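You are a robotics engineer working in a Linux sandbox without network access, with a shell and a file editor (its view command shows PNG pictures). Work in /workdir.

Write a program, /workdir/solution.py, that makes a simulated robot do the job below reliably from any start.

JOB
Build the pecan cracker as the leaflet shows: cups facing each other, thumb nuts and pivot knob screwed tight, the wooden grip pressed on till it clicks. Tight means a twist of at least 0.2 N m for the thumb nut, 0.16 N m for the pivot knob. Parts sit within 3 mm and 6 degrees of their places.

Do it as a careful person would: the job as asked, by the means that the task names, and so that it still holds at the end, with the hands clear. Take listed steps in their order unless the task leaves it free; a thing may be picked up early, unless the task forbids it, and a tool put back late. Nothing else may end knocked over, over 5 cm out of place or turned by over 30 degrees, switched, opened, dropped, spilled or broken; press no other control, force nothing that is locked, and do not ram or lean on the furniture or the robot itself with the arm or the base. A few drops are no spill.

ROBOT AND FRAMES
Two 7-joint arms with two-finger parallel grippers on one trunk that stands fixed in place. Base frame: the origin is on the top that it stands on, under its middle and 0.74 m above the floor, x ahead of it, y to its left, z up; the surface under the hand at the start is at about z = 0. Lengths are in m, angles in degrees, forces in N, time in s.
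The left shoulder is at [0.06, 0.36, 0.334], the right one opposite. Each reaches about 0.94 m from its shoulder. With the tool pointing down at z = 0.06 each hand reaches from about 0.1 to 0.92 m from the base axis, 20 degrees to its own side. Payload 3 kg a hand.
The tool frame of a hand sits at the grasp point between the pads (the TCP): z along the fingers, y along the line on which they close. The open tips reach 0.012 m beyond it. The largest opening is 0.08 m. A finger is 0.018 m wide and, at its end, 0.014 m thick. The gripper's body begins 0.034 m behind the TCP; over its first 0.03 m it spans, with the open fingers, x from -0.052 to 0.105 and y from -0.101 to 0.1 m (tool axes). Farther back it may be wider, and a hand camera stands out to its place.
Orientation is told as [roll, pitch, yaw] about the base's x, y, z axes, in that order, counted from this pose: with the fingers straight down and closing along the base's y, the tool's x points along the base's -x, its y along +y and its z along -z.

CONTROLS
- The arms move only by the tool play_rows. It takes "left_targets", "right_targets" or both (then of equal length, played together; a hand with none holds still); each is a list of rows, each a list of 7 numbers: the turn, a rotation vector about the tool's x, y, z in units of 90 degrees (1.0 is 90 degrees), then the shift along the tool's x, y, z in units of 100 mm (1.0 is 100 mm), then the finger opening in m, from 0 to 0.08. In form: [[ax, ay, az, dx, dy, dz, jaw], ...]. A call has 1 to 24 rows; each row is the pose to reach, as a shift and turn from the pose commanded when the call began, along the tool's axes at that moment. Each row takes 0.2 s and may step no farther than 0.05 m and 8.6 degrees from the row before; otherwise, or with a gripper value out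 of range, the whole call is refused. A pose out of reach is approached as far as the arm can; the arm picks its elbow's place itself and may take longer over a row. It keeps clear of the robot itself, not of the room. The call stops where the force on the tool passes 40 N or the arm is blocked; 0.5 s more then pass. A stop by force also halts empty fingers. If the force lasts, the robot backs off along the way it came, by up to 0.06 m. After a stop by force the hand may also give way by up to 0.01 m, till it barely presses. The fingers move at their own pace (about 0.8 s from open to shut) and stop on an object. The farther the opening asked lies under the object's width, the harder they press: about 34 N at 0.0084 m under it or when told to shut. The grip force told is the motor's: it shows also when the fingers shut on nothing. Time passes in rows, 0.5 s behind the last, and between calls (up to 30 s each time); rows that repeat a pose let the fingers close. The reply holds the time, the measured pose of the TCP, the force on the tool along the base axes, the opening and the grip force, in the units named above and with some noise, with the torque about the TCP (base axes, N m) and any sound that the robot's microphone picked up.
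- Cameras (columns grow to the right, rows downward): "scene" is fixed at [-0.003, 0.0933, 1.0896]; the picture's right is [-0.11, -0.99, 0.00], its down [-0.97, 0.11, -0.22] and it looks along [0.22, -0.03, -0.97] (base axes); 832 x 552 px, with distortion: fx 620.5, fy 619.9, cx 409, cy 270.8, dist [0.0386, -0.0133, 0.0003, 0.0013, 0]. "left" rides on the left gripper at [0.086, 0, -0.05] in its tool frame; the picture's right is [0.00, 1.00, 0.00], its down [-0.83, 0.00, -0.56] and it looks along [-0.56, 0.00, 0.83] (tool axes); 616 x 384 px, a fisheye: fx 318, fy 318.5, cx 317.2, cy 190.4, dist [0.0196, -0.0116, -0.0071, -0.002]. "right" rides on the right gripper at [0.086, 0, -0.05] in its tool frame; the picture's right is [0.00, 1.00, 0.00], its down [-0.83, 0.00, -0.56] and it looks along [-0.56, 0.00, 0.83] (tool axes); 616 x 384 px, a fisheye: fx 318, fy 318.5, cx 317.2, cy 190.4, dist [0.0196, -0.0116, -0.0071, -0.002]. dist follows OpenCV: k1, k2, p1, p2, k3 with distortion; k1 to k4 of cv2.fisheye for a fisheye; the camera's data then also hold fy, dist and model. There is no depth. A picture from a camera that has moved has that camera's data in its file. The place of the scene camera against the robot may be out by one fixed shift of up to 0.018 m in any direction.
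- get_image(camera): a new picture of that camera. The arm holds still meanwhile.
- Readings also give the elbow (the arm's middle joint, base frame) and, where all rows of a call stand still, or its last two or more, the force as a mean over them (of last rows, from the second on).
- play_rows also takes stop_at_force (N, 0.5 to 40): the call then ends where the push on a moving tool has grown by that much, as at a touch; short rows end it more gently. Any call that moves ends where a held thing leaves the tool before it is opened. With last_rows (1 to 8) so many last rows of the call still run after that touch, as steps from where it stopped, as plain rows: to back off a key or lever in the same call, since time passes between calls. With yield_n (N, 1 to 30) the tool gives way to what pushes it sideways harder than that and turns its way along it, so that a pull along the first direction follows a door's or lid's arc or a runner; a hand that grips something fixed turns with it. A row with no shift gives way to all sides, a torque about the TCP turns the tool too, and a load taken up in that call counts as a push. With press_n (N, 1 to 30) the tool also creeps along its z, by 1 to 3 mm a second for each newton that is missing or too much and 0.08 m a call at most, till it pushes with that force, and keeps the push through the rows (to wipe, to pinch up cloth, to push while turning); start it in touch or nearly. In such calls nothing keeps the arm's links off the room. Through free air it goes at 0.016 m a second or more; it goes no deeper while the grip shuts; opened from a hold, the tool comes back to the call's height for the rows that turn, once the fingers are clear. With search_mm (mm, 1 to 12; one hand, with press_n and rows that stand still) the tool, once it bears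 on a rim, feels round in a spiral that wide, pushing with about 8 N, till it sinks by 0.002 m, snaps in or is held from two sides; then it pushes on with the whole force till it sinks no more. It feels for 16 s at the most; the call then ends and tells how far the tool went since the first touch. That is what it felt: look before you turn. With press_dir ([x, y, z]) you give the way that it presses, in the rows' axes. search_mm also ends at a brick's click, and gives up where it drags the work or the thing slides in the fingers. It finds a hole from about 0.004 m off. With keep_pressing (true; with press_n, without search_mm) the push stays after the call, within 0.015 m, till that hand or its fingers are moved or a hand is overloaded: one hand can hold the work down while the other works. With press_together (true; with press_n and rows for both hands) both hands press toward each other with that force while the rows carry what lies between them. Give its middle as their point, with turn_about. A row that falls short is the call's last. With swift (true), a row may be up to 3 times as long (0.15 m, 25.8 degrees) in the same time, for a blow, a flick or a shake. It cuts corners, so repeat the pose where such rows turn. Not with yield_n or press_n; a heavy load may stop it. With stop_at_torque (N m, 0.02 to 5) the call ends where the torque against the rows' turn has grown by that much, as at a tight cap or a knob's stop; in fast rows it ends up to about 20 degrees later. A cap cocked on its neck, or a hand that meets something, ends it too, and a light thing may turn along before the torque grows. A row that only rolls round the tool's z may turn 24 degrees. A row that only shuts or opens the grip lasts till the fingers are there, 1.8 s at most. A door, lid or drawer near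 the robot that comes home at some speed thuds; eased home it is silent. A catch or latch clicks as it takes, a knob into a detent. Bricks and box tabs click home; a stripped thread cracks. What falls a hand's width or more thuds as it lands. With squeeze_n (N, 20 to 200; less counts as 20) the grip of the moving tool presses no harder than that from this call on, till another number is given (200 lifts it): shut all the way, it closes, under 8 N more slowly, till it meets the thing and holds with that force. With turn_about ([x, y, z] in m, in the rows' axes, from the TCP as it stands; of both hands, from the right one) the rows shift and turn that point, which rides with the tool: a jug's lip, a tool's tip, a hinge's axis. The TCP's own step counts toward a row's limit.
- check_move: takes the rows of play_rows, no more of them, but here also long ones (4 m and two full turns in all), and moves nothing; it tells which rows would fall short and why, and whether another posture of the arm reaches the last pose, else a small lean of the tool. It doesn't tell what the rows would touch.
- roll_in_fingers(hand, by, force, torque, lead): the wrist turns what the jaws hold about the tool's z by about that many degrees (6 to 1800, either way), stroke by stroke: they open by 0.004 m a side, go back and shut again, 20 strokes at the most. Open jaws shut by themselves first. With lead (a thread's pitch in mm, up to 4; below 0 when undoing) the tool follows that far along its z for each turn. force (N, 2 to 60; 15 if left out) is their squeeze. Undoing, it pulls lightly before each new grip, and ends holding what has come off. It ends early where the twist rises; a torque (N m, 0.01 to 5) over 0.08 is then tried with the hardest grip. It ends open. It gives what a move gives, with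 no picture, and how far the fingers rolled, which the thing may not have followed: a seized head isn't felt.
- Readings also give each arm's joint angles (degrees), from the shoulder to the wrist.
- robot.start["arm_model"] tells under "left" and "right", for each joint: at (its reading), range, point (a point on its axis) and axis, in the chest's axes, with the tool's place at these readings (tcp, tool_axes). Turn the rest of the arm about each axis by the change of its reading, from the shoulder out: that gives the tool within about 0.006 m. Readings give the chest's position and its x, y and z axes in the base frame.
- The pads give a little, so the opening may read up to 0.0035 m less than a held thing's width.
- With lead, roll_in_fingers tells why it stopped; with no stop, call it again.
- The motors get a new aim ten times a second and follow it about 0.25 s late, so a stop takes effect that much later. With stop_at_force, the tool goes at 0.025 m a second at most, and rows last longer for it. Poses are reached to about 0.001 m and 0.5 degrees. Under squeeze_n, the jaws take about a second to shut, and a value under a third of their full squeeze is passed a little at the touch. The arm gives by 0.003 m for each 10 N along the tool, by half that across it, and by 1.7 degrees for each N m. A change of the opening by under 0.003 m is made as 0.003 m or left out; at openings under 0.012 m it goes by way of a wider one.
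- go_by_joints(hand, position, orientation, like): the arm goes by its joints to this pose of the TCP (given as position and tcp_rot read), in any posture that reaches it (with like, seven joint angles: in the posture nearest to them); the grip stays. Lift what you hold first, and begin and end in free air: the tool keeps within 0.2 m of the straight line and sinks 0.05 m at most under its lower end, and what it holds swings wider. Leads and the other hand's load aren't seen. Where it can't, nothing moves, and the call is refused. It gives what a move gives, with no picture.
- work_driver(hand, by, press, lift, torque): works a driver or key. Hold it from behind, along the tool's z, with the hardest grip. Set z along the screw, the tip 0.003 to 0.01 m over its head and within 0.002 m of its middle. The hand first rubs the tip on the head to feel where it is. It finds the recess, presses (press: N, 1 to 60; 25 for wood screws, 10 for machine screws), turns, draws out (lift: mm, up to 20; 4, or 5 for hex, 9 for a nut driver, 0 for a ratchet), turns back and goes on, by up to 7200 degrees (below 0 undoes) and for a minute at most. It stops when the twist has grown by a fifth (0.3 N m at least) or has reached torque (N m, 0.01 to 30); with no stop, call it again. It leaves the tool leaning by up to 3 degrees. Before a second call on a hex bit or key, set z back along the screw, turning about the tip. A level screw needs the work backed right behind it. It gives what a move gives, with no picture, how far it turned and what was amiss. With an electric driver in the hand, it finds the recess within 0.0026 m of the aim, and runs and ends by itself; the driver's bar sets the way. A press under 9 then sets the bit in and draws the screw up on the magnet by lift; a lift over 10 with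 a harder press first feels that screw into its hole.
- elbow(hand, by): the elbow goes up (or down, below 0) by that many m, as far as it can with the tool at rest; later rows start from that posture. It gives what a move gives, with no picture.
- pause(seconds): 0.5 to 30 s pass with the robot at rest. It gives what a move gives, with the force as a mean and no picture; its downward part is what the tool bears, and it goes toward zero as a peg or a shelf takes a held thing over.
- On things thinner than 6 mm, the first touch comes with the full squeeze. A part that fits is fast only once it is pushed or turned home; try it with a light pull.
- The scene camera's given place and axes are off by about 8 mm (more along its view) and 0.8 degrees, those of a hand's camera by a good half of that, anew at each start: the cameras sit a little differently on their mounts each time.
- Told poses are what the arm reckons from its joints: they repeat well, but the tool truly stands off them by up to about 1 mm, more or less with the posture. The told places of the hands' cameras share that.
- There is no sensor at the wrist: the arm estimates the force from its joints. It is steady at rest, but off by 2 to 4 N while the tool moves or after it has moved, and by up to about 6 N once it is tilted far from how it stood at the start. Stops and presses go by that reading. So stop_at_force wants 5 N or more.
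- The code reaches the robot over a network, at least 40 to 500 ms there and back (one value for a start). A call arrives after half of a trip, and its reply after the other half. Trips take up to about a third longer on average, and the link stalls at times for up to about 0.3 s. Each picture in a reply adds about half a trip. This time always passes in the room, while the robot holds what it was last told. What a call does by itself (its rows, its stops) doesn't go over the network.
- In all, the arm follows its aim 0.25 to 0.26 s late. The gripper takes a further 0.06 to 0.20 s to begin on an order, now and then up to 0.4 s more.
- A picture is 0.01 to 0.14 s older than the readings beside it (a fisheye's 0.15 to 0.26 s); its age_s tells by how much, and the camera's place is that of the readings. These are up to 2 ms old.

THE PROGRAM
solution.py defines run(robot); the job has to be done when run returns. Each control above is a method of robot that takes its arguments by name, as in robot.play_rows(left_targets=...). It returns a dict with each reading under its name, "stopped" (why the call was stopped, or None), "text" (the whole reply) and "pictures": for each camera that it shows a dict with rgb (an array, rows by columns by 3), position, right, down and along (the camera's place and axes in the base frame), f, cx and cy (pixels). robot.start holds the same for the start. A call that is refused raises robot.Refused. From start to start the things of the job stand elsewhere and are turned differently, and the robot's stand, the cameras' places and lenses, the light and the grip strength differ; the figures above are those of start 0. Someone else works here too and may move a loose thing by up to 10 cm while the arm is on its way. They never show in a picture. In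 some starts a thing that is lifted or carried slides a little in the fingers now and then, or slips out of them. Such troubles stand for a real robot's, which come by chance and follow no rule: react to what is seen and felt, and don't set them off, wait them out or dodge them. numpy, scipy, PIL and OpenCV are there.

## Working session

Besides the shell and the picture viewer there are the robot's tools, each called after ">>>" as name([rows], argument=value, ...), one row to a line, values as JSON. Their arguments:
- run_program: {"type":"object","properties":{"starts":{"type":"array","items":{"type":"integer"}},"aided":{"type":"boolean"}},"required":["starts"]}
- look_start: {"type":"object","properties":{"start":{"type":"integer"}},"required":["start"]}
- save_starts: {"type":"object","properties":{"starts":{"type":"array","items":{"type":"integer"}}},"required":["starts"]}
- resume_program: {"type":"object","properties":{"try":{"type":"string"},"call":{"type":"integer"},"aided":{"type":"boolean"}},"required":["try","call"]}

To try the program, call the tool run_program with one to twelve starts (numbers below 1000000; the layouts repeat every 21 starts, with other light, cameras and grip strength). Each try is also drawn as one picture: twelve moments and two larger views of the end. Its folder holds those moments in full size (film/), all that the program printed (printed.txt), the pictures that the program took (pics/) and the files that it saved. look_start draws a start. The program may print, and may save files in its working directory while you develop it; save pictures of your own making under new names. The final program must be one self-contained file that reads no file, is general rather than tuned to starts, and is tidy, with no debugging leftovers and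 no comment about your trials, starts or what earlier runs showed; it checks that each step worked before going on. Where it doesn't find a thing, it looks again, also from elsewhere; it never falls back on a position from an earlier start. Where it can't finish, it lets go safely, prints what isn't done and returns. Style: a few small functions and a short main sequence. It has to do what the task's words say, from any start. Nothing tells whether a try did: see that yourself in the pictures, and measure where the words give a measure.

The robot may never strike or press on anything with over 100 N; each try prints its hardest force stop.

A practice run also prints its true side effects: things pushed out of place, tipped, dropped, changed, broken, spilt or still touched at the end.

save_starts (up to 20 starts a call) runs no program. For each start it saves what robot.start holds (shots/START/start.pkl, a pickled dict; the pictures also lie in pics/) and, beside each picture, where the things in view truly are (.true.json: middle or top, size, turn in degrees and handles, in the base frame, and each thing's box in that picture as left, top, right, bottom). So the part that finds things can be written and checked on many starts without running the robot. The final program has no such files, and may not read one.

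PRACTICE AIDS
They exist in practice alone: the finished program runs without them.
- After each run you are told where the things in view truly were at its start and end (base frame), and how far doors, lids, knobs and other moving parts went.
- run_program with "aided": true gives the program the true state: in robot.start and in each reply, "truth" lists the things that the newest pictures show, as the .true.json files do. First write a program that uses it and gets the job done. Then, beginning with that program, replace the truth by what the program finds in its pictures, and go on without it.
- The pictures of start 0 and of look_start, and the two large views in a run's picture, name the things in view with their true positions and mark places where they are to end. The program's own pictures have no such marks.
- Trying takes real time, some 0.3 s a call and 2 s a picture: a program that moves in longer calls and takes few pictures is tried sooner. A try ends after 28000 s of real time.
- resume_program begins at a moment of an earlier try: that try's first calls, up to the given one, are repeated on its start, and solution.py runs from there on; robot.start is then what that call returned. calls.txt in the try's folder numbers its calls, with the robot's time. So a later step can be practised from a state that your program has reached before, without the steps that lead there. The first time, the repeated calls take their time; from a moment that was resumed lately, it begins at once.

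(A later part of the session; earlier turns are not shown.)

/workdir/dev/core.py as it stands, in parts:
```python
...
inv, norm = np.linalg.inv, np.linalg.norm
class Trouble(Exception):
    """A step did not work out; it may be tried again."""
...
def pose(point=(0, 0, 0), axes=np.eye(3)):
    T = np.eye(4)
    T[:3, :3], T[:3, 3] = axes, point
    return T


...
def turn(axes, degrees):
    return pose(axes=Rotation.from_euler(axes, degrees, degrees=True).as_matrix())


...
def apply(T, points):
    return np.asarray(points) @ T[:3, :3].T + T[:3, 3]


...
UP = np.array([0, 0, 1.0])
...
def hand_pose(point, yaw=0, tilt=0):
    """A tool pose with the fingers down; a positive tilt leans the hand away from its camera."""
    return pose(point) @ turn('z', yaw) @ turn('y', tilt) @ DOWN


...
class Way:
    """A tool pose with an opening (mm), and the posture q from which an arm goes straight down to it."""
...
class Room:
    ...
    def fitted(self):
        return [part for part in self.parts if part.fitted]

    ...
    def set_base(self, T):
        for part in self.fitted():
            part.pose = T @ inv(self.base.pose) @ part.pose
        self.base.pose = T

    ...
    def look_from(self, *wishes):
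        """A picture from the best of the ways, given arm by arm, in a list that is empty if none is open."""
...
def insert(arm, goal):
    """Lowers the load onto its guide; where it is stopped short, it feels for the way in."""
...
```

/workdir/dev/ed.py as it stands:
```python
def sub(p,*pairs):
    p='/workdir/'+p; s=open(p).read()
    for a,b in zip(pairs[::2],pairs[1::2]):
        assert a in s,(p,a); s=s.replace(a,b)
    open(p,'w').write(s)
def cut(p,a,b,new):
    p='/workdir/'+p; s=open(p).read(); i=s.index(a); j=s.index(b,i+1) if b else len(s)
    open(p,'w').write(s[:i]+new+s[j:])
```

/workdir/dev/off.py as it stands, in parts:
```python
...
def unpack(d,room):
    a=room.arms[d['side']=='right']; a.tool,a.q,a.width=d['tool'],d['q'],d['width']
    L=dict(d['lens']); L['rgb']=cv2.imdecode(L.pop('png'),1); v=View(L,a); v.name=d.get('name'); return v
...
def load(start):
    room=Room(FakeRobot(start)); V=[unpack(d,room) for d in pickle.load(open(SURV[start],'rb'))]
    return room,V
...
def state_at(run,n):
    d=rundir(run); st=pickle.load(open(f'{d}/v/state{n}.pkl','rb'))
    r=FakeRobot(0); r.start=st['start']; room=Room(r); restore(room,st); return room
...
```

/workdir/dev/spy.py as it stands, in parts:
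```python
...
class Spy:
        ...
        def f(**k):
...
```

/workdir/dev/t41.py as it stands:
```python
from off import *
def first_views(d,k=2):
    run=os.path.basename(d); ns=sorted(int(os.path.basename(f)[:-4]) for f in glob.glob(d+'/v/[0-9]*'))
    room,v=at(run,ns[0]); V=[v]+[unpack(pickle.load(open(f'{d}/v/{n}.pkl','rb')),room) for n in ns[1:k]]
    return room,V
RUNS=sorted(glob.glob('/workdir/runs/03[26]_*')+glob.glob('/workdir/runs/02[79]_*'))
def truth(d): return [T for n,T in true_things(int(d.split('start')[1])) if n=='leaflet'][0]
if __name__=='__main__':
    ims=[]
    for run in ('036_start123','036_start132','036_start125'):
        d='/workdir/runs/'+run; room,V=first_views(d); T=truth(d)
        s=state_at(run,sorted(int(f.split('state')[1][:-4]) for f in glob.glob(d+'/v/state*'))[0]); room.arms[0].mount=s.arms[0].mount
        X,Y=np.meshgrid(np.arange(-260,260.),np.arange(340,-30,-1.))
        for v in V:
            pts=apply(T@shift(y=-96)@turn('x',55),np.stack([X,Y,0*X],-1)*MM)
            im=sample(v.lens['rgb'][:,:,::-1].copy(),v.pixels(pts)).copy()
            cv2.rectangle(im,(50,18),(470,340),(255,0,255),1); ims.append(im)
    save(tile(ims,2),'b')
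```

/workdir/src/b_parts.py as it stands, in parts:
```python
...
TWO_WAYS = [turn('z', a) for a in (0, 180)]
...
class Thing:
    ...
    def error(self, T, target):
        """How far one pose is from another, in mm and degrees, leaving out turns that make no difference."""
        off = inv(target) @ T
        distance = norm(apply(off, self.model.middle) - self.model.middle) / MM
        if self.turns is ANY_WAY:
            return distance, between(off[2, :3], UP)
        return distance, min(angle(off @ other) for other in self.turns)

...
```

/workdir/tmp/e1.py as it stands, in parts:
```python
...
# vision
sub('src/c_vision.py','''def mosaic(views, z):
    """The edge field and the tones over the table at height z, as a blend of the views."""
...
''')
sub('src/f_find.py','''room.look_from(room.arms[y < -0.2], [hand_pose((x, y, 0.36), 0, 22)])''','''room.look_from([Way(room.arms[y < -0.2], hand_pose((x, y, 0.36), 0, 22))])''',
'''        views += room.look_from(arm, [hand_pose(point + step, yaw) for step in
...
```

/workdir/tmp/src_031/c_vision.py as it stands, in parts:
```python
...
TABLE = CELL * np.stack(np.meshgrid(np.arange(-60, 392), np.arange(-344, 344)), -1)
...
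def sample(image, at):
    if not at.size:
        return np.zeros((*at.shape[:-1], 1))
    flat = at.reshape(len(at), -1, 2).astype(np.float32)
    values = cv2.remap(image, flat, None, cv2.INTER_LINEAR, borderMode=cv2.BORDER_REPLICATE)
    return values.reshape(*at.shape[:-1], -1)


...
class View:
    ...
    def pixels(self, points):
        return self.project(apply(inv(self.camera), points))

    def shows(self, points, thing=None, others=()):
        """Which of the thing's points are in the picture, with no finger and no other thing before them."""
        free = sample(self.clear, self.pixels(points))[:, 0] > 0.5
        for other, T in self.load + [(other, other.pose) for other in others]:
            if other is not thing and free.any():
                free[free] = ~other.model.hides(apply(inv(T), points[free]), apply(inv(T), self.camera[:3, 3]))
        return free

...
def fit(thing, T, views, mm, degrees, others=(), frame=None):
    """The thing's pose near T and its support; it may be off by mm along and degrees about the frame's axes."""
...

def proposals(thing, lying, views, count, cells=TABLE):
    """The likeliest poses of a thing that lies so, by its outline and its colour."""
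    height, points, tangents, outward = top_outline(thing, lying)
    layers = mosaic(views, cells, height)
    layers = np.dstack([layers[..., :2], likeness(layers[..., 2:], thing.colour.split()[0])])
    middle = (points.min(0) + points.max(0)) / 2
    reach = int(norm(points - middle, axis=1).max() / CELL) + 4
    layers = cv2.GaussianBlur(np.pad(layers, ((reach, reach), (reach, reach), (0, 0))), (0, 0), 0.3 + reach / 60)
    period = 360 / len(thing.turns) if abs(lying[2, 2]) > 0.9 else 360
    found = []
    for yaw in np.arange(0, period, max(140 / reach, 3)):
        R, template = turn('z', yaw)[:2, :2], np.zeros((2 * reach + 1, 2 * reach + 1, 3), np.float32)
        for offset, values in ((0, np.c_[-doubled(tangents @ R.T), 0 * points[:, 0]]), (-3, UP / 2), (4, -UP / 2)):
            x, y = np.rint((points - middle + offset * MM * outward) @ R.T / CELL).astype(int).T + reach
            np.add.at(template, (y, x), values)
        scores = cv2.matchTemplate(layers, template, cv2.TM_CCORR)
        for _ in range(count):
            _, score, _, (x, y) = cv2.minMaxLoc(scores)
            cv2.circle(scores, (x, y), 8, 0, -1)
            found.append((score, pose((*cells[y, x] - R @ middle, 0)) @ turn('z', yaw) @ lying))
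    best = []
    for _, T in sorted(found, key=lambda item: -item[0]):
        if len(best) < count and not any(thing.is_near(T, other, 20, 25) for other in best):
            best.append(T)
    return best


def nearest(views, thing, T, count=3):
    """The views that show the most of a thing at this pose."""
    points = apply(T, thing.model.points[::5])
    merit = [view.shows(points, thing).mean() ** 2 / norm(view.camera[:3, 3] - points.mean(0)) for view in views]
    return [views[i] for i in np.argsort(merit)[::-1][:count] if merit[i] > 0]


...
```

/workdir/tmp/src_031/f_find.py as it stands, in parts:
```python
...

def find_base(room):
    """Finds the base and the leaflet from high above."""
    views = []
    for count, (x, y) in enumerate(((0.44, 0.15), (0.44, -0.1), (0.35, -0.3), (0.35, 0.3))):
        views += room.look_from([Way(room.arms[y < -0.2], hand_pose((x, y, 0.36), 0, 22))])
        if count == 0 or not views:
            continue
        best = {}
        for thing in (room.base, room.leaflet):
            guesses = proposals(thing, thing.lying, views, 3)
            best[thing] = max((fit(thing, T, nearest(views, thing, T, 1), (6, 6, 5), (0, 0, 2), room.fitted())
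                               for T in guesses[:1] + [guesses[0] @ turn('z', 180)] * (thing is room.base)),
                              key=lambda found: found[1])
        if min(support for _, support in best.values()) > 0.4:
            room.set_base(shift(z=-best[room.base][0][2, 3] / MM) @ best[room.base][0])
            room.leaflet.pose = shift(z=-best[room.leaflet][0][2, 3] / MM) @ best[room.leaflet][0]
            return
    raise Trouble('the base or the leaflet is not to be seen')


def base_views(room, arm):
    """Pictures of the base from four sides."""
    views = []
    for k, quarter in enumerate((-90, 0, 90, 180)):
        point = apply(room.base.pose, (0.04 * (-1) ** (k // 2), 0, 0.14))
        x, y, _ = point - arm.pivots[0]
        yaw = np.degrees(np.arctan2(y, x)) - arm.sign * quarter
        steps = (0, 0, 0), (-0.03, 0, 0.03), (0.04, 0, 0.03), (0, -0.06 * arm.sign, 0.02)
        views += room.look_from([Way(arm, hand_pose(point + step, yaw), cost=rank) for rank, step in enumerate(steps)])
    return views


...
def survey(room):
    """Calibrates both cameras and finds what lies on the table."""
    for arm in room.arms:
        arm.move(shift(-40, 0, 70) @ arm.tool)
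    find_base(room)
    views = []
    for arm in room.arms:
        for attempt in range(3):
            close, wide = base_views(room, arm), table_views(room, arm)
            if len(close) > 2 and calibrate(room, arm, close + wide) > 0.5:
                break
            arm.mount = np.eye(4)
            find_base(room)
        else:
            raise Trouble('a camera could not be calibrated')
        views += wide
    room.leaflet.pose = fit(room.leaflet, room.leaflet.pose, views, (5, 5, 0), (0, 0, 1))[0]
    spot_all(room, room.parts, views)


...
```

```bash
cd /workdir && python3 - <<'E'
import sys; sys.path.insert(0,'dev')
from ed import *
sub('src/c_vision.py',"def proposals(thing, lying, views, count, cells=TABLE):\n    \"\"\"The likeliest poses of a thing that lies so, by its outline and its colour.\"\"\"",
"def proposals(thing, lying, views, count, cells=TABLE, span=360):\n    \"\"\"The likeliest poses of a thing that lies so, but turned by up to the span, by its outline and its colour.\"\"\"",
"    period = 360 / len(thing.turns) if abs(lying[2, 2]) > 0.9 else 360\n","    period = span / len(thing.turns) if abs(lying[2, 2]) > 0.9 else span\n")
cut('src/f_find.py',"def find_base(room):","def base_views",'''def leaflet_sighting(room, views):
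    """The merit and the pose of the leaflet, which faces the robot; its print tells it from the table's edges."""
    leaflet, found = room.leaflet, []
    for guess in proposals(leaflet, turn('z', -140), views, 8, span=100):
        T, support = fit(leaflet, guess, nearest(views, leaflet, guess, 2), (8, 6, 5), (0, 0, 2))
        sheet = apply(T, room.skins[leaflet])
        edges = np.concatenate([norm(sample(view.edges, view.pixels(sheet[view.shows(sheet)])), axis=1) for view in views])
        found.append((support * edges.sum() / (len(edges) + 100), T))
    return max(found, key=lambda item: item[0])


def find_base(room):
    """Finds the base and the leaflet from high above."""
    base, views = room.base, []
    for count, (x, y) in enumerate(((0.44, 0.15), (0.44, -0.1), (0.35, -0.3), (0.35, 0.3))):
        views += room.look_from([Way(room.arms[y < -0.2], hand_pose((x, y, 0.36), 0, 22))])
        if count == 0 or not views:
            continue
        guess = proposals(base, base.lying, views, 3)[0]
        T, support = max((fit(base, guess @ other, nearest(views, base, guess, 1), (6, 6, 5), (0, 0, 2), room.fitted())
                          for other in TWO_WAYS), key=lambda found: found[1])
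        merit, sheet = leaflet_sighting(room, views)
        if support > 0.4 and merit > 0.3:
            room.set_base(pose(-T[2, 3] * UP) @ T)
            room.leaflet.pose = pose(-sheet[2, 3] * UP) @ sheet
            return
    raise Trouble('the base or the leaflet is not to be seen')


''')
sub('src/f_find.py',"views, (5, 5, 0), (0, 0, 1))[0]","views, (7, 7, 0), (0, 0, 1))[0]")
E
python3 dev/build.py; cat > dev/t43.py <<'E'
from t41 import *
for d in RUNS:
    room,V=first_views(d); T=truth(d); th=room.leaflet
    m,R=leaflet_sighting(room,V); R=pose(-R[2,3]*UP)@R
    s=state_at(os.path.basename(d),sorted(int(f.split('state')[1][:-4]) for f in glob.glob(d+'/v/state*'))[0])
    ns=sorted(int(os.path.basename(f)[:-4]) for f in glob.glob(d+'/v/[0-9]*'))[:22]
    W=[unpack(pickle.load(open(f'{d}/v/{n}.pkl','rb')),s) for n in ns]; W=[v for v in W if abs(v.tool[2,3]-.22)<.003]
    F,sup=fit(th,R,W,(7,7,0),(0,0,1))
    print(os.path.basename(d)[9:],'%.2f err %.0f -> %.0f (%.2f)'%(m,th.error(R,T)[0],th.error(F,T)[0],sup),end='; ',flush=True)
E
cd dev; export OPENBLAS_NUM_THREADS=1; time python3 t43.py; cd ..; echo; awk '/install pivot knob/{c++} c>=1' runs/036_start116/log.txt | grep -v "^   fit\|^    look\|^   merit\|go_by_joints" | head -60 | cut -c1-250
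```

```text
1875 lines
1 0.44 err 7 -> 1 (0.75); 11 0.43 err 3 -> 2 (0.84); 12 0.45 err 4 -> 9 (0.72); 14 0.45 err 8 -> 0 (0.87); 17 0.38 err 7 -> 1 (0.66); 19 0.44 err 3 -> 1 (0.84); 2 0.38 err 4 -> 0 (0.75); 3 0.42 err 2 -> 1 (0.80); 7 0.42 err 6 -> 1 (0.82); 8 0.42 err 6 -> 2 (0.78); 22 0.40 err 6 -> 1 (0.73); 27 0.41 err 3 -> 1 (0.80); 30 0.45 err 3 -> 1 (0.89); 32 0.41 err 5 -> 1 (0.80); 33 0.42 err 7 -> 1 (0.89); 35 0.45 err 6 -> 1 (0.85); 36 0.40 err 10 -> 2 (0.83); 39 0.42 err 3 -> 1 (0.87); 40 0.46 err 10 -> 1 (0.84); 41 0.45 err 4 -> 1 (0.84); 112 0.39 err 5 -> 1 (0.76); 116 0.42 err 6 -> 2 (0.84); 117 0.41 err 10 -> 0 (0.80); 118 0.50 err 4 -> 0 (0.87); 119 0.50 err 7 -> 1 (0.88); 120 0.43 err 10 -> 2 (0.88); 121 0.41 err 2 -> 2 (0.87); 122 0.46 err 6 -> 1 (0.81); 123 0.41 err 3 -> 1 (0.84); 124 0.46 err 9 -> 1 (0.90); 125 0.43 err 5 -> 0 (0.84); 132 0.43 err 0 -> 0 (0.82); 133 0.44 err 3 -> 2 (0.85); 
# 714 install pivot knob
   direct_ways pivot knob 22 [('r', 2.7, 52), ('r', 2.7, 52), ('r', 2.7, 52)] 0.7s
# 714 pick pivot knob
    > 722 1224s r play_rows 1x[0. 0. 0.]  @ [131.3  67.5  79.7] [-0.1, 0.1, -168.4] w51.5 F [1.0, -0.7, 1.7] T -0.22  
    > 725 1227s r play_rows 2x[-0.3  0.1  7.9] {'stop_at_force': 8} @ [130.6  67.8  72.3] [-0.1, 0.1, -168.4] w51.5 F [0.8, -1.2, 1.8] T -0.14  
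    > 726 1230s r play_rows 15x[ 0.2  0.6 57.5] {'stop_at_force': 8} @ [131.3  66.9  13.9] [0.3, -0.2, -168.3] w51.5 F [1.9, -0.6, 2.3] T -0.26  
    > 729 1232s r play_rows 1x[-1.4 -0.  -0.9] {'stop_at_force': 8} @ [130.4  66.7  15.1] [-0.1, 0.1, -168.4] w51.5 F [2.3, -0.1, 0.7] T -0.18  
    > 730 1234s r play_rows 1x[ 0.  0. -0.]  @ [129.8  66.7  15.2] [-0.1, 0.1, -168.4] w32.5 F [2.1, -1.3, 0.8] T -0.22  
    > 733 1236s r play_rows 4x[  0.1  -0.1 -65. ]  @ [130.2  66.   79.5] [-0.1, 0.1, -168.4] w32.8 F [0.7, -1.8, -1.7] T -0.12  
# 733 aim right
# 739 check_hold right
    > 740 1249s r play_rows 9x[ 0.3  1.1 26.2] {'stop_at_force': 8} @ [ 408.2 -123.8   85.1] [-0.1, 0.1, 48.4] w32.8 F [1.4, -2.6, 0.7] T -0.21  
# 742 check_hold right
    > 743 1251s r play_rows 1x[ 0.2 -0.1  2. ] {'stop_at_force': 8} @ [ 408.1 -123.6   83.2] [0.4, 0.2, 48.4] w32.5 F [2.2, -3.1, 0.5] T -0.15  
# 743 insert right
    > 744 1253s r play_rows 14x[-0.  -0.1 13.9] {'stop_at_force': 8} @ [ 408.2 -123.7   80.8] [0.6, 0.0, 48.4] w32.5 F [1.1, -2.6, 0.3] T -0.2 [33, 11, 1, 152, 1, 18, -15] stopped in row 6 (right hand): the force on the tool changed by as much as was
    > 745 1257s r play_rows 1x[ 0.  0. -0.] {'press_n': 8, 'search_mm': 3, 'press_dir': [1.2159060336064482e-16, -0.010471784116245792, 0.999945169365512]} @ [ 408.1 -123.8   80.7] [0.2, 0.0, 48.4] w32.5 F [1.5, -2.7, 0.3] T -0.28 [33, 11, 1, 152, 0,
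    > 746 1259s r play_rows 12x[ 0.  -0.  11.4] {'stop_at_force': 8} @ [ 408.1 -123.8   80.7] [0.2, 0.0, 48.5] w32.5 F [1.2, -2.7, 0.7] T -0.26 [33, 11, 1, 152, 0, 17, -14] stopped in row 4 (right hand): the force on the tool changed by as much as wa
# 746 screw right
    > 747 1261s r play_rows 6x[0 0 0] {'press_n': 4} @ [ 407.6 -127.1   80.3] [-0.1, 0.0, -66.9] w32.5 F [-0.4, -10.7, 5.2] T -0.13  
    > 748 1263s r play_rows 1x[ 0. -0.  0.]  @ [ 407.6 -127.1   80.3] [-0.2, 0.0, -66.9] w40.3 F [2.2, -0.4, -0.7] T -0.13  
    > 749 1265s r play_rows 6x[0 0 0]  @ [ 407.5 -123.5   79. ] [0.2, 0.0, 48.5] w40.3 F [2.6, -0.8, -0.5] T -0.25  
    > 750 1266s r play_rows 1x[ 0.9 -0.6  8.3] {'stop_at_force': 15} @ [ 407.8 -125.5   71.1] [0.2, -0.1, 48.2] w40.3 F [1.6, -0.1, 0.3] T -0.04  
    > 751 1267s r play_rows 1x[0. 0. 0.]  @ [ 407.7 -124.6   71.1] [0.2, -0.1, 48.3] w33.5 F [0.5, 2.2, 0.6] T -0.09  
    > 752 1269s r play_rows 6x[0 0 0]  @ [ 407.4 -126.6   70.9] [0.0, -0.2, -67.3] w33.5 F [-2.0, -6.7, 3.0] T -0.07  
    > 753 1270s r play_rows 1x[ 0. -0. -0.]  @ [ 407.4 -126.6   70.9] [0.1, -0.2, -67.4] w39.5 F [2.1, -0.6, 0.7] T -0.15  
    > 754 1272s r play_rows 6x[0 0 0]  @ [ 408.2 -124.8   70.9] [0.0, -0.1, 48.6] w39.5 F [1.9, -0.5, -0.9] T -0.17  
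    > 755 1273s r play_rows 1x[0.4 0.8 0.2] {'stop_at_force': 15} @ [ 407.3 -124.2   70.9] [0.0, -0.2, 48.2] w39.5 F [2.5, -0.4, -0.8] T -0.16  
    > 756 1274s r play_rows 1x[0. 0. 0.]  @ [ 406.8 -125.    70.9] [0.0, -0.1, 48.2] w33.8 F [2.7, -1.1, 0.0] T -0.21  
    > 757 1275s r play_rows 5x[0 0 0]  @ [ 407.  -125.8   70.6] [-0.1, -0.3, -62.0] w33.8 F [-0.5, -2.8, 1.2] T -0.14  
    > 758 1277s r play_rows 1x[-0.  0.  0.]  @ [ 406.7 -124.4   70.9] [-0.1, -0.3, -61.6] w39.8 F [2.5, -0.1, -0.1] T -0.16  
    > 759 1279s r play_rows 5x[0 0 0]  @ [ 407.4 -124.4   70.6] [-0.2, 0.2, 48.6] w39.8 F [1.8, -1.3, -0.1] T -0.26  
    > 760 1279s r play_rows 1x[ 0.2 -0.  -0.1] {'stop_at_force': 15} @ [ 406.8 -125.3   70.6] [0.5, -0.2, 48.2] w39.8 F [1.8, -0.2, 0.6] T -0.11  
    > 761 1280s r play_rows 1x[0. 0. 0.]  @ [ 406.8 -125.1   70.7] [0.4, -0.2, 48.2] w33.8 F [1.4, 0.5, 0.5] T -0.11  
    > 762 1282s r play_rows 5x[0 0 0]  @ [ 406.9 -125.6   70.3] [0.2, 0.1, -62.0] w33.8 F [2.4, -3.6, -0.1] T 0.04  
    > 763 1284s r play_rows 1x[0. 0. 0.]  @ [ 407.5 -124.7   71.3] [0.2, 0.1, -61.5] w39.8 F [3.5, -1.6, -1.0] T -0.13  
    > 764 1285s r play_rows 5x[0 0 0]  @ [ 407.1 -124.3   71.1] [0.1, 0.1, 48.5] w39.8 F [1.1, -1.7, -2.2] T -0.29  
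    > 765 1286s r play_rows 1x[ 0.  -0.3  0.4] {'stop_at_force': 15} @ [ 407.2 -124.2   71. ] [0.1, 0.1, 48.4] w39.8 F [0.8, -1.4, -2.0] T -0.28  
    > 766 1287s r play_rows 1x[0. 0. 0.]  @ [ 406.1 -125.7   70.9] [0.2, -0.3, 48.3] w33.0 F [-0.1, -2.9, -1.3] T -0.34  
    > 767 1289s r play_rows 5x[0 0 0]  @ [ 406.4 -124.8   70.4] [0.2, -0.2, -61.8] w33.0 F [-0.7, 2.3, -0.8] T -0.24  
    > 768 1290s r play_rows 1x[-0.  0.  0.]  @ [ 406.8 -124.8   70.4] [-0.1, 0.3, -61.8] w39.8 F [2.4, 0.1, -0.5] T -0.25  
    > 769 1292s r play_rows 5x[0 0 0]  @ [ 407.3 -125.3   70.3] [0.1, -0.1, 48.5] w39.8 F [1.8, -3.0, -0.6] T -0.33  
    > 770 1293s r play_rows 1x[-0.6  0.5 -0.4] {'stop_at_force': 15} @ [ 407.4 -124.2   71.1] [0.1, -0.1, 48.2] w39.8 F [1.7, -3.1, -0.9] T -0.21  
    > 771 1294s r play_rows 1x[ 0.  0. -0.]  @ [ 407.6 -124.4   71.1] [0.1, -0.1, 48.2] w33.8 F [2.9, -3.6, -0.6] T -0.2  
    > 772 1295s r play_rows 5x[0 0 0]  @ [ 407.5 -126.8   70.9] [0.1, -0.2, -62.1] w33.8 F [5.9, -10.7, 1.0] T -0.19  
    > 773 1297s r play_rows 1x[ 0. -0.  0.]  @ [ 407.5 -126.8   70.9] [0.0, -0.2, -62.1] w39.8 F [1.7, -2.1, -0.4] T -0.15  
    > 774 1299s r play_rows 5x[0 0 0]  @ [ 407.  -123.7   71. ] [-0.1, -0.1, 48.9] w39.8 F [1.2, -0.9, 1.1] T -0.34  
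    > 775 1299s r play_rows 1x[ 0.4 -0.8  0.3] {'stop_at_force': 15} @ [ 407.5 -125.2   70.8] [-0.1, -0.1, 48.3] w39.8 F [0.6, 0.5, 0.9] T -0.3  
    > 776 1301s r play_rows 1x[-0.  0.  0.]  @ [ 407.2 -124.8   71. ] [0.0, -0.1, 48.4] w33.8 F [-0.9, 2.1, 1.8] T -0.33  
    > 777 1302s r play_rows 5x[0 0 0]  @ [ 407.2 -126.    70.5] [-0.1, -0.2, -62.0] w33.8 F [-2.4, -4.7, 1.9] T -0.14  
    > 778 1304s r play_rows 1x[ 0. -0.  0.]  @ [ 407.3 -125.2   70.4] [-0.1, -0.1, -62.0] w39.8 F [-0.1, -2.4, -0.2] T -0.26  
    > 779 1305s r play_rows 5x[0 0 0]  @ [ 407.1 -124.6   71.2] [0.0, 0.2, 48.6] w39.8 F [2.7, -2.8, 1.2] T -0.26  
    > 780 1306s r play_rows 1x[-0.2 -0.1  0.5] {'stop_at_force': 15} @ [ 407.3 -124.8   69.9] [0.2, -0.3, 48.3] w39.8 F [2.4, -2.2, 0.7] T -0.24  
    > 781 1307s r play_rows 1x[-0.  0. -0.]  @ [ 407.3 -124.6   70. ] [0.2, -0.3, 48.2] w33.0 F [1.9, -1.9, 1.0] T -0.2  
    > 782 1309s r play_rows 5x[0 0 0]  @ [ 407.1 -126.1   69.6] [0.0, -0.2, -62.0] w33.0 F [1.3, -3.1, 0.5] T -0.25  
    > 783 1310s r play_rows 1x[ 0.  0. -0.]  @ [ 407.6 -125.1   70.8] [0.4, 0.1, -61.6] w39.8 F [2.4, -1.2, -0.6] T -0.12  
    > 784 1312s r play_rows 5x[0 0 0]  @ [ 407.7 -125.    70.6] [0.2, -0.2, 48.6] w39.8 F [0.4, -1.6, 0.3] T -0.31  
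    > 785 1312s r play_rows 1x[-0.1  0.6 -0.1] {'stop_at_force': 15} @ [ 407.5 -125.1   70.5] [0.2, -0.2, 48.1] w39.8 F [0.5, -1.0, -0.1] T -0.25  
    > 786 1314s r play_rows 1x[-0.  0.  0.]  @ [ 407.9 -124.1   70.6] [0.1, 0.2, 48.1] w33.8 F [1.6, 0.5, -0.2] T -0.26  
    > 787 1315s r play_rows 5x[0 0 0]  @ [ 407.6 -127.    70.2] [0.0, 0.0, -61.9] w33.8 F [4.0, -9.7, -0.5] T -0.41  
real	1m6.867s
user	1m6.428s
sys	0m0.600s
```

```bash
cd /workdir && awk '/install pivot knob/{c++} c>=1' runs/036_start116/log.txt > tmp/k.txt; grep -n "^!!\|^# \|MEASURED\|best_sight" tmp/k.txt | cut -c1-170 | sed -n 7,48p; L=$(grep -n -m1 "^!!" tmp/k.txt | cut -d: -f1); sed -n "$((L-26)),$((L))p" tmp/k.txt | cut -c1-170
```

```text
48:# 746 screw right
182:!! TROUBLE in screw right : it is not on its thread
183:!! TROUBLE in install pivot knob : it is not on its thread
184:# 879 recover pivot knob
185:# 879 let_go right
190:# 883 seek pivot knob
191:# 883 inspect pivot knob
199:   best_sighting pivot knob [889, 892] 0.65 ([375.0, -134.0, 65.0], 'lean 0', array([-0.,  0.,  1.])) | TRUE [] 2.9s
204:   best_sighting pivot knob [895, 898, 889, 892] 0.70 ([375.0, -134.0, 65.0], 'lean 0', array([-0.,  0.,  1.])) | TRUE [] 4.2s
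205:# 898 install pivot knob
207:# 898 pick pivot knob
227:!! TROUBLE in install pivot knob : it slipped out of the fingers
228:# 917 recover pivot knob
229:# 917 let_go left
232:# 919 seek pivot knob
233:# 919 inspect pivot knob
238:   best_sighting pivot knob [922, 925] 0.58 ([373.0, -133.0, 65.0], 'lean 0', array([-0.,  0.,  1.])) | TRUE [] 2.7s
243:   best_sighting pivot knob [928, 931, 922, 925] 0.47 ([373.0, -133.0, 65.0], 'lean 0', array([-0.,  0.,  1.])) | TRUE [] 4.3s
244:# 931 install pivot knob
246:# 931 pick pivot knob
264:!! TROUBLE in install pivot knob : it slipped out of the fingers
265:# 948 recover pivot knob
266:# 948 let_go right
305:# 998 spot_all 
309:# 998 seek pivot knob
310:# 998 inspect pivot knob
316:   best_sighting pivot knob [1002, 1005] 0.42 ([368.0, -134.0, 65.0], 'lean 0', array([-0.,  0.,  1.])) | TRUE [] 2.7s
321:   best_sighting pivot knob [1008, 1011, 1002, 1005] 0.41 ([368.0, -134.0, 66.0], 'lean 0', array([-0.,  0.,  1.])) | TRUE [] 4.1s
322:# 1011 install pivot knob
324:# 1011 pick pivot knob
342:!! TROUBLE in install pivot knob : it slipped out of the fingers
343:# 1028 recover pivot knob
344:# 1028 let_go left
347:# 1030 seek pivot knob
348:# 1030 inspect pivot knob
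353:   best_sighting pivot knob [1033, 1036] 0.35 ([366.0, -132.0, 65.0], 'lean 0', array([0., 0., 1.])) | TRUE [] 2.6s
361:   best_sighting pivot knob [1042, 1045] 0.33 ([361.0, -133.0, 34.0], 'lean 0', array([-0.,  0.,  1.])) | TRUE [] 3.5s
362:# 1045 inspect pivot knob
368:   best_sighting pivot knob [1049, 1052, 1042, 1045] 0.34 ([366.0, -132.0, 65.0], 'lean 0', array([-0., -0.,  1.])) | TRUE [] 4.0s
379:   best_sighting pivot knob [1042, 1045, 1056, 1060, 1065] 0.38 ([366.0, -133.0, 65.0], 'lean 0', array([-0., -0.,  1.])) | TRUE [] 8.2s
380:# 1065 inspect pivot knob
386:   best_sighting pivot knob [1069, 1072, 1042, 1045, 1056, 1060, 1065] 0.41 ([366.0, -132.0, 65.0], 'lean 0', array([-0.,  0.,  1.])) | TRUE [] 4.5s
    > 854 1403s r play_rows 5x[0 0 0]  @ [ 407.2 -125.1   70.5] [0.1, -0.3, 48.3] w40.3 F [3.0, -0.8, 0.2] T -0.05  
    > 855 1404s r play_rows 1x[-0.5  0.3 -0.2] {'stop_at_force': 15} @ [ 406.8 -124.6   70.6] [-0.1, 0.3, 48.2] w40.3 F [3.6, -0.6, -0.6] T -0.22  
    > 856 1405s r play_rows 1x[ 0. -0.  0.]  @ [ 406.4 -123.8   70.8] [0.0, 0.3, 48.3] w32.8 F [1.4, 0.8, -0.4] T -0.06  
    > 857 1406s r play_rows 5x[0 0 0]  @ [ 405.3 -127.1   70.3] [-0.2, -0.2, -56.9] w33.3 F [-0.6, -9.0, -0.7] T -0.17  
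    > 858 1408s r play_rows 1x[ 0. -0.  0.]  @ [ 405.4 -127.1   70.2] [-0.1, -0.1, -56.9] w40.3 F [2.9, -1.8, -0.9] T -0.38  
    > 859 1409s r play_rows 5x[0 0 0]  @ [ 407.3 -124.2   71. ] [-0.1, -0.1, 48.8] w40.3 F [1.7, -0.9, -0.2] T -0.14  
    > 860 1410s r play_rows 1x[ 0.3 -0.2  0.3] {'stop_at_force': 15} @ [ 407.  -125.2   70.9] [-0.1, -0.1, 48.3] w40.3 F [1.9, -0.5, -0.1] T -0.18  
    > 861 1411s r play_rows 1x[-0. -0. -0.]  @ [ 405.5 -123.9   70.9] [0.0, -0.1, 48.6] w32.8 F [-2.5, 0.6, 1.2] T -0.03  
    > 862 1413s r play_rows 5x[0 0 0]  @ [ 405.  -127.4   69.9] [-0.4, 0.2, -56.4] w33.3 F [-4.9, -7.5, -0.3] T -0.11  
    > 863 1414s r play_rows 1x[0. 0. 0.]  @ [ 404.9 -127.4   69.9] [-0.2, 0.2, -56.5] w40.3 F [0.8, -0.5, -0.2] T -0.36  
    > 864 1416s r play_rows 5x[0 0 0]  @ [ 407.4 -125.    70.4] [-0.3, 0.3, 48.6] w40.3 F [1.6, -2.5, 0.1] T -0.27  
    > 865 1417s r play_rows 1x[-0.3  0.4 -0.3] {'stop_at_force': 15} @ [ 406.3 -124.6   70.5] [0.3, -0.1, 48.2] w40.3 F [2.3, -3.1, 0.4] T -0.16  
    > 866 1418s r play_rows 1x[ 0. -0.  0.]  @ [ 406.1 -122.7   70.6] [0.4, -0.1, 48.4] w32.8 F [0.6, 0.2, 0.4] T -0.33  
    > 867 1420s r play_rows 5x[0 0 0]  @ [ 404.7 -127.8   70. ] [-0.3, 0.3, -56.7] w33.3 F [-4.1, -9.8, 1.4] T 0.07  
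    > 868 1422s r play_rows 1x[0. 0. 0.]  @ [ 404.6 -127.8   69.9] [-0.3, 0.3, -56.7] w40.3 F [2.3, -0.1, 0.3] T -0.19  
    > 869 1423s r play_rows 5x[0 0 0]  @ [ 406.4 -124.5   71.2] [0.2, -0.2, 48.8] w40.3 F [1.8, -1.3, 0.4] T -0.28  
    > 870 1424s r play_rows 1x[-0.6 -0.7  0.5] {'stop_at_force': 15} @ [ 408.2 -124.1   70.3] [0.2, -0.2, 48.3] w40.3 F [1.3, -1.1, 0.0] T -0.18  
    > 871 1425s r play_rows 1x[0. 0. 0.]  @ [ 406.3 -122.3   70.5] [0.2, 0.2, 48.6] w32.5 F [-2.4, 4.7, 0.6] T -0.22  
    > 872 1427s r play_rows 5x[0 0 0]  @ [ 408.2 -130.7   70.1] [-0.5, 0.2, -57.4] w27.0 F [3.1, -19.6, 2.1] T -0.31  
    > 873 1428s r play_rows 1x[0. 0. 0.]  @ [ 408.1 -130.8   70.1] [-0.4, 0.0, -57.3] w40.0 F [3.3, -2.9, -0.7] T -0.32  
    > 874 1430s r play_rows 5x[0 0 0]  @ [ 410.5 -118.    72.8] [-0.1, -0.7, 48.3] w41.1 F [9.8, 15.2, -1.8] T -0.57  
    > 875 1431s r play_rows 1x[ 7. -2.  2.] {'stop_at_force': 15} @ [ 408.  -123.7   72.6] [0.1, 0.0, 48.2] w41.1 F [9.9, 19.0, 2.2] T -0.66  
    > 876 1432s r play_rows 1x[ 1.1 -0.1  1.9] {'stop_at_force': 15} @ [ 408.2 -123.9   72.4] [0.3, 0.0, 48.2] w41.3 F [9.6, 20.0, 7.5] T -0.69  
    > 877 1433s r play_rows 1x[1.1 0.2 1.7] {'stop_at_force': 15} @ [ 408.3 -124.1   72.3] [0.3, -0.1, 48.1] w41.6 F [9.4, 22.0, 10.3] T -0.82  
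    > 878 1434s r play_rows 1x[1.  0.4 1.6] {'stop_at_force': 15} @ [ 408.2 -123.9   72.4] [0.0, -0.3, 48.3] w41.1 F [12.3, 21.6, 14.8] T -0.89  
    > 879 1435s r play_rows 1x[-0.  0.  0.]  @ [ 404.  -125.6   67.8] [-0.5, 0.2, 48.9] w0.0 F [3.6, 20.1, 5.5] T -0.39  
!! TROUBLE in screw right : it is not on its thread
```

```bash
cd /workdir; ls; wc -l src/*.py; cat src/j_main.py
```

```text
dev
pics
runs
shots
solution.py
src
start0
tmp
  191 src/a_geometry.py
  130 src/b_parts.py
  267 src/c_vision.py
  226 src/d_arms.py
  243 src/e_room.py
  203 src/f_find.py
  149 src/g_handle.py
  208 src/h_pick.py
  169 src/i_fit.py
   71 src/j_main.py
 1857 total
# ---------------------------------------------------------------- the job

def back_off(arm):
    """Raises a low hand; it keeps its load unless that is lost or stuck."""
    def rise():
        goal = shift(z=110 - arm.tool[2, 3] / MM) @ arm.tool
        return arm.tool[2, 3] > 0.1 or not arm.play(arm.rows(goal, 4), stop_at_force=12)['stopped']

    if arm.opening == 0 and (not arm.load or arm.load.fitted or not rise()):
        let_go(arm, 0)
    rise()


def recover(room, part, thorough):
    """Gets the hands free after a trouble, and finds out anew where things are."""
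    for arm in room.arms:
        back_off(arm)
    for arm in room.arms:
        if arm.load:
            set_aside(room, arm)
    if room.base_lost:
        find_base(room)
        check_base(room, base_views(room, room.arms[0]))
    if thorough:
        part.fallen = True
        loose = [other for other in room.parts if other is not part and not other.fitted]
        spot_all(room, loose, [view for arm in room.arms for view in table_views(room, arm)])
    for other in room.parts:
        if other is part or other.fallen and not other.fitted:
            seek(room, other)
    part.fitted &= is_caught(room, part)


def make_sure(room, part):
    """Fits a part, or sets it right if it is fitted; after a trouble it tries again."""
    for attempt in range(12):
        try:
            if attempt:
                recover(room, part, attempt % 3 == 0)
            (true_up if part.fitted else install)(room, part)
            room.tried = []
            return
        except Trouble as error:
            trouble = Trouble(f'{part.name}: {error}')
            print(trouble)
    raise trouble


def leave(room):
    """Puts down what the hands still hold, and takes them clear of the work."""
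    for arm in room.arms:
        try:
            back_off(arm)
            if arm.load:
                set_aside(room, arm)
            room.park(arm)
        except Trouble as trouble:
            print(f'The {arm.side} hand stays where it is: {trouble}.')


def run(robot):
    room = Room(robot)
    try:
        survey(room)
        for part in room.parts:
            for name in part.needs:
                make_sure(room, room.part(name))
            make_sure(room, part)
    except Exception as trouble:
        print(f'Stopped at {trouble}. Not fitted:', ', '.join(part.name for part in room.parts if not part.fitted))
    leave(room)
```

```bash
cd /workdir; cat src/i_fit.py
```

```text
# ---------------------------------------------------------------- fitting parts

def aim(room, arm):
    """Brings the load just over its guide, and returns the tool's pose for the seat."""
    part = arm.load
    way = room.go(seat_ways(room, arm, part, Hold(inv(arm.held), arm.width), -1))
    views = []
    for height in (4, 2):
        views.append(arm.look())
        if check_hold(arm, views[-1]) < 0.35 or angle(inv(way.goal) @ room.seat(part) @ way.hold @ inv(arm.held)) > 12:
            raise Trouble('it sits askew in the fingers')
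        check_base(room, views)
        if part.guide == 'shell pan':
            pan = room.part(part.guide)
            pan.pose = fit(pan, pan.pose, views, (1, 1, 0.2), (0, 0, 0.5), room.built())[0]
        goal = room.target(part) @ way.hold @ inv(arm.held)
        arm.move(shift(z=part.entry + height) @ goal, 0.5, step=3, stop_at_force=TOUCH)
    return goal


def height_over(arm, goal):
    return (arm.tool[2, 3] - goal[2, 3]) / MM


def lower(arm, goal, below, step, force):
    """Goes down to so many mm below the goal, or until the push has grown by the force."""
    return arm.play(arm.rows(shift(z=-height_over(arm, goal) - below) @ arm.tool, step), stop_at_force=force)


def insert(arm, goal):
    """Lowers the load onto its guide; where it is stopped short, it feels for the way in."""
    for leeway in (0, 0.4, 0.8):
        lower(arm, goal, 2, 1 if arm.load.pitch else 2, TOUCH)
        if height_over(arm, goal) < arm.load.short + leeway:
            return
        arm.play(arm.rows(arm.tool, 1), press_n=8, search_mm=3, press_dir=(-arm.tool[2, :3]).tolist())
    raise Trouble('it does not go in')


def settle(arm, mm):
    """Rubs the load to and fro under a light push, so that it drops in all round."""
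    arm.play([[0, 0, 0, x * mm / 100, y * mm / 100, 0, 0] for x, y in ((1, 0), (-1, 0), (0, 1), (0, -1), (0, 0))
              for _ in range(4)], press_n=6)


def press_on(arm, goal):
    """Pushes the load home, harder each time, until it has clicked."""
    for force in (10, 16, 24, 34):
        if not arm.snapped:
            lower(arm, goal, force / 3, 1, force)


def centre(room, arm):
    """Shifts the seated load along the base to its very place."""
    part = arm.load
    goal = min((room.seat(part) @ other @ inv(arm.held) for other in part.turns), key=lambda T: angle(inv(T) @ arm.tool))
    goal = goal if part.turns is not ANY_WAY else pose((room.seat(part) - arm.tool @ arm.held)[:3, 3]) @ arm.tool
    arm.slide(shift(z=height_over(arm, goal)) @ goal, 1, stop_at_force=TOUCH)
    return goal


def screw(room, arm, goal):
    """Turns the load down its thread, stroke by stroke, until the fingers slip on it and it proves tight."""
    part, needed = arm.load, 360 * height_over(arm, goal) / arm.load.pitch
    yaws = open_yaws(room, arm, part)

    def rewind(spare=0):
        arm.jaws(part.width + 6)
        arm.roll(spare - free_turn(arm, yaws, arm.tool, arm.q, -1))
        arm.move(screwing_pose(room, part, heading(arm.tool @ DOWN)), 1.2, stop_at_force=15)

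    def stroke(most):
        rewind()
        degrees = min(most, free_turn(arm, yaws, arm.tool, arm.q))
        if degrees < 40:
            raise Trouble('there is no room to turn it')
        arm.jaws(0)
        if abs(arm.width - part.width) > 4.5:
            raise Trouble('it is not on its thread')
        arm.roll(degrees)
        return degrees

    turned = free_turn(arm, yaws, arm.tool, arm.q)
    arm.roll(turned, press_n=4)
    arm.load, part.pose = None, room.seat(part)
    while turned < needed + 1500:
        turned += stroke(360)
        if turned > needed + (-600 if arm.twist > 0.2 else 300):
            stroke(40)
            rewind(15)
            reply = arm.call('roll_in_fingers', hand=arm.side, by=45, force=60, torque=0.25, lead=part.pitch)
            if 'torque asked for' in reply['text']:
                return
    raise Trouble('it does not get tight')


def measure(room, part):
    """Finds how a part sits at its seat: level and where it was left, unless the pictures clearly say otherwise."""
    seat, others = room.seat(part), room.built()
    views = close_views(room, apply(seat, part.model.middle))
    check_base(room, views)
    left = pose(part.pose[:3, 3]) @ turn('z', heading(part.pose))
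    fits = [(fit(part, T, views, mm, degrees, others), doubt) for T, mm, degrees, doubt in
            ((left, (1, 1, 0.5), (0, 0, 1), 0), (left, 3, (0, 0, 3), 0.03), (left, 3, 4, 0.1), (seat, 4, (0, 0, 3), 0.1))]
    (T, _), _ = max(fits, key=lambda item: item[0][1] - item[1])
    if merit_of(part, T, views, others) < 0.35:
        raise Trouble('it is not at its seat')
    part.pose = shift(z=max(0, room.seat(part)[2, 3] - T[2, 3]) / MM) @ T


def is_caught(room, part):
    """Whether a part is down in its guide, on its thread or on its pin."""
    height = (part.middle() - apply(room.seat(part), part.model.middle))[2] / MM
    return (part.is_near(part.pose, room.seat(part), 12 if part.pitch else 18, 20) and between(part.down(), -UP) < 4
            and -3 < height < (part.entry if part.pitch or part.clicks else 2))


def install(room, part):
    """Takes a part from wherever it is to its seat, makes it fast, and checks that it is there."""
    if part.pose is None:
        seek(room, part)
    again = is_caught(room, part)
    if again:
        arm = pick(room, part, regrip_ways(room, part))
        goal = centre(room, arm)
    else:
        arm = fetch(room, part)
        arm.snapped = False
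        goal = aim(room, arm)
        insert(arm, goal)
    if part.pitch:
        screw(room, arm, goal)
    elif part.clicks:
        press_on(arm, goal)
        if not (arm.snapped or again):
            raise Trouble('it does not click')
        centre(room, arm)
    elif part.name == 'shell pan':
        settle(arm, 2)
        centre(room, arm)
    let_go(arm, part.entry + 30)
    measure(room, part)
    if not is_caught(room, part) or part.pose[2, 3] > room.seat(part)[2, 3] + 2.5 * MM:
        raise Trouble('it is not down in its seat')
    part.fitted = True
    true_up(room, part, False)


def stray(room, part):
    """How many mm a fitted part stands aside of its place, at its middle or where it is to guide another."""
    points = [part.model.middle] + [(inv(part.seat) @ other.seat)[:3, 3] for other in room.parts if other.guide == part.name]
    return norm((apply(part.pose, points) - apply(room.seat(part), points))[:, :2], axis=1).max() / MM


def true_up(room, part, look=True):
    """Sets a fitted part right if it stands off its place."""
    if look:
        measure(room, part)
    for limit in (1.6, 1.9, 2.2, 2.8):
        if part.pitch or stray(room, part) < limit and part.is_near(part.pose, room.seat(part), 4, 4):
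            return
        ways = regrip_ways(room, part)
        if not ways and part.is_near(part.pose, room.seat(part), 3, 5):
            return
        arm = pick(room, part, ways)
        centre(room, arm)
        let_go(arm, part.entry + 30)
        measure(room, part)
    raise Trouble('it stands off its place')
```

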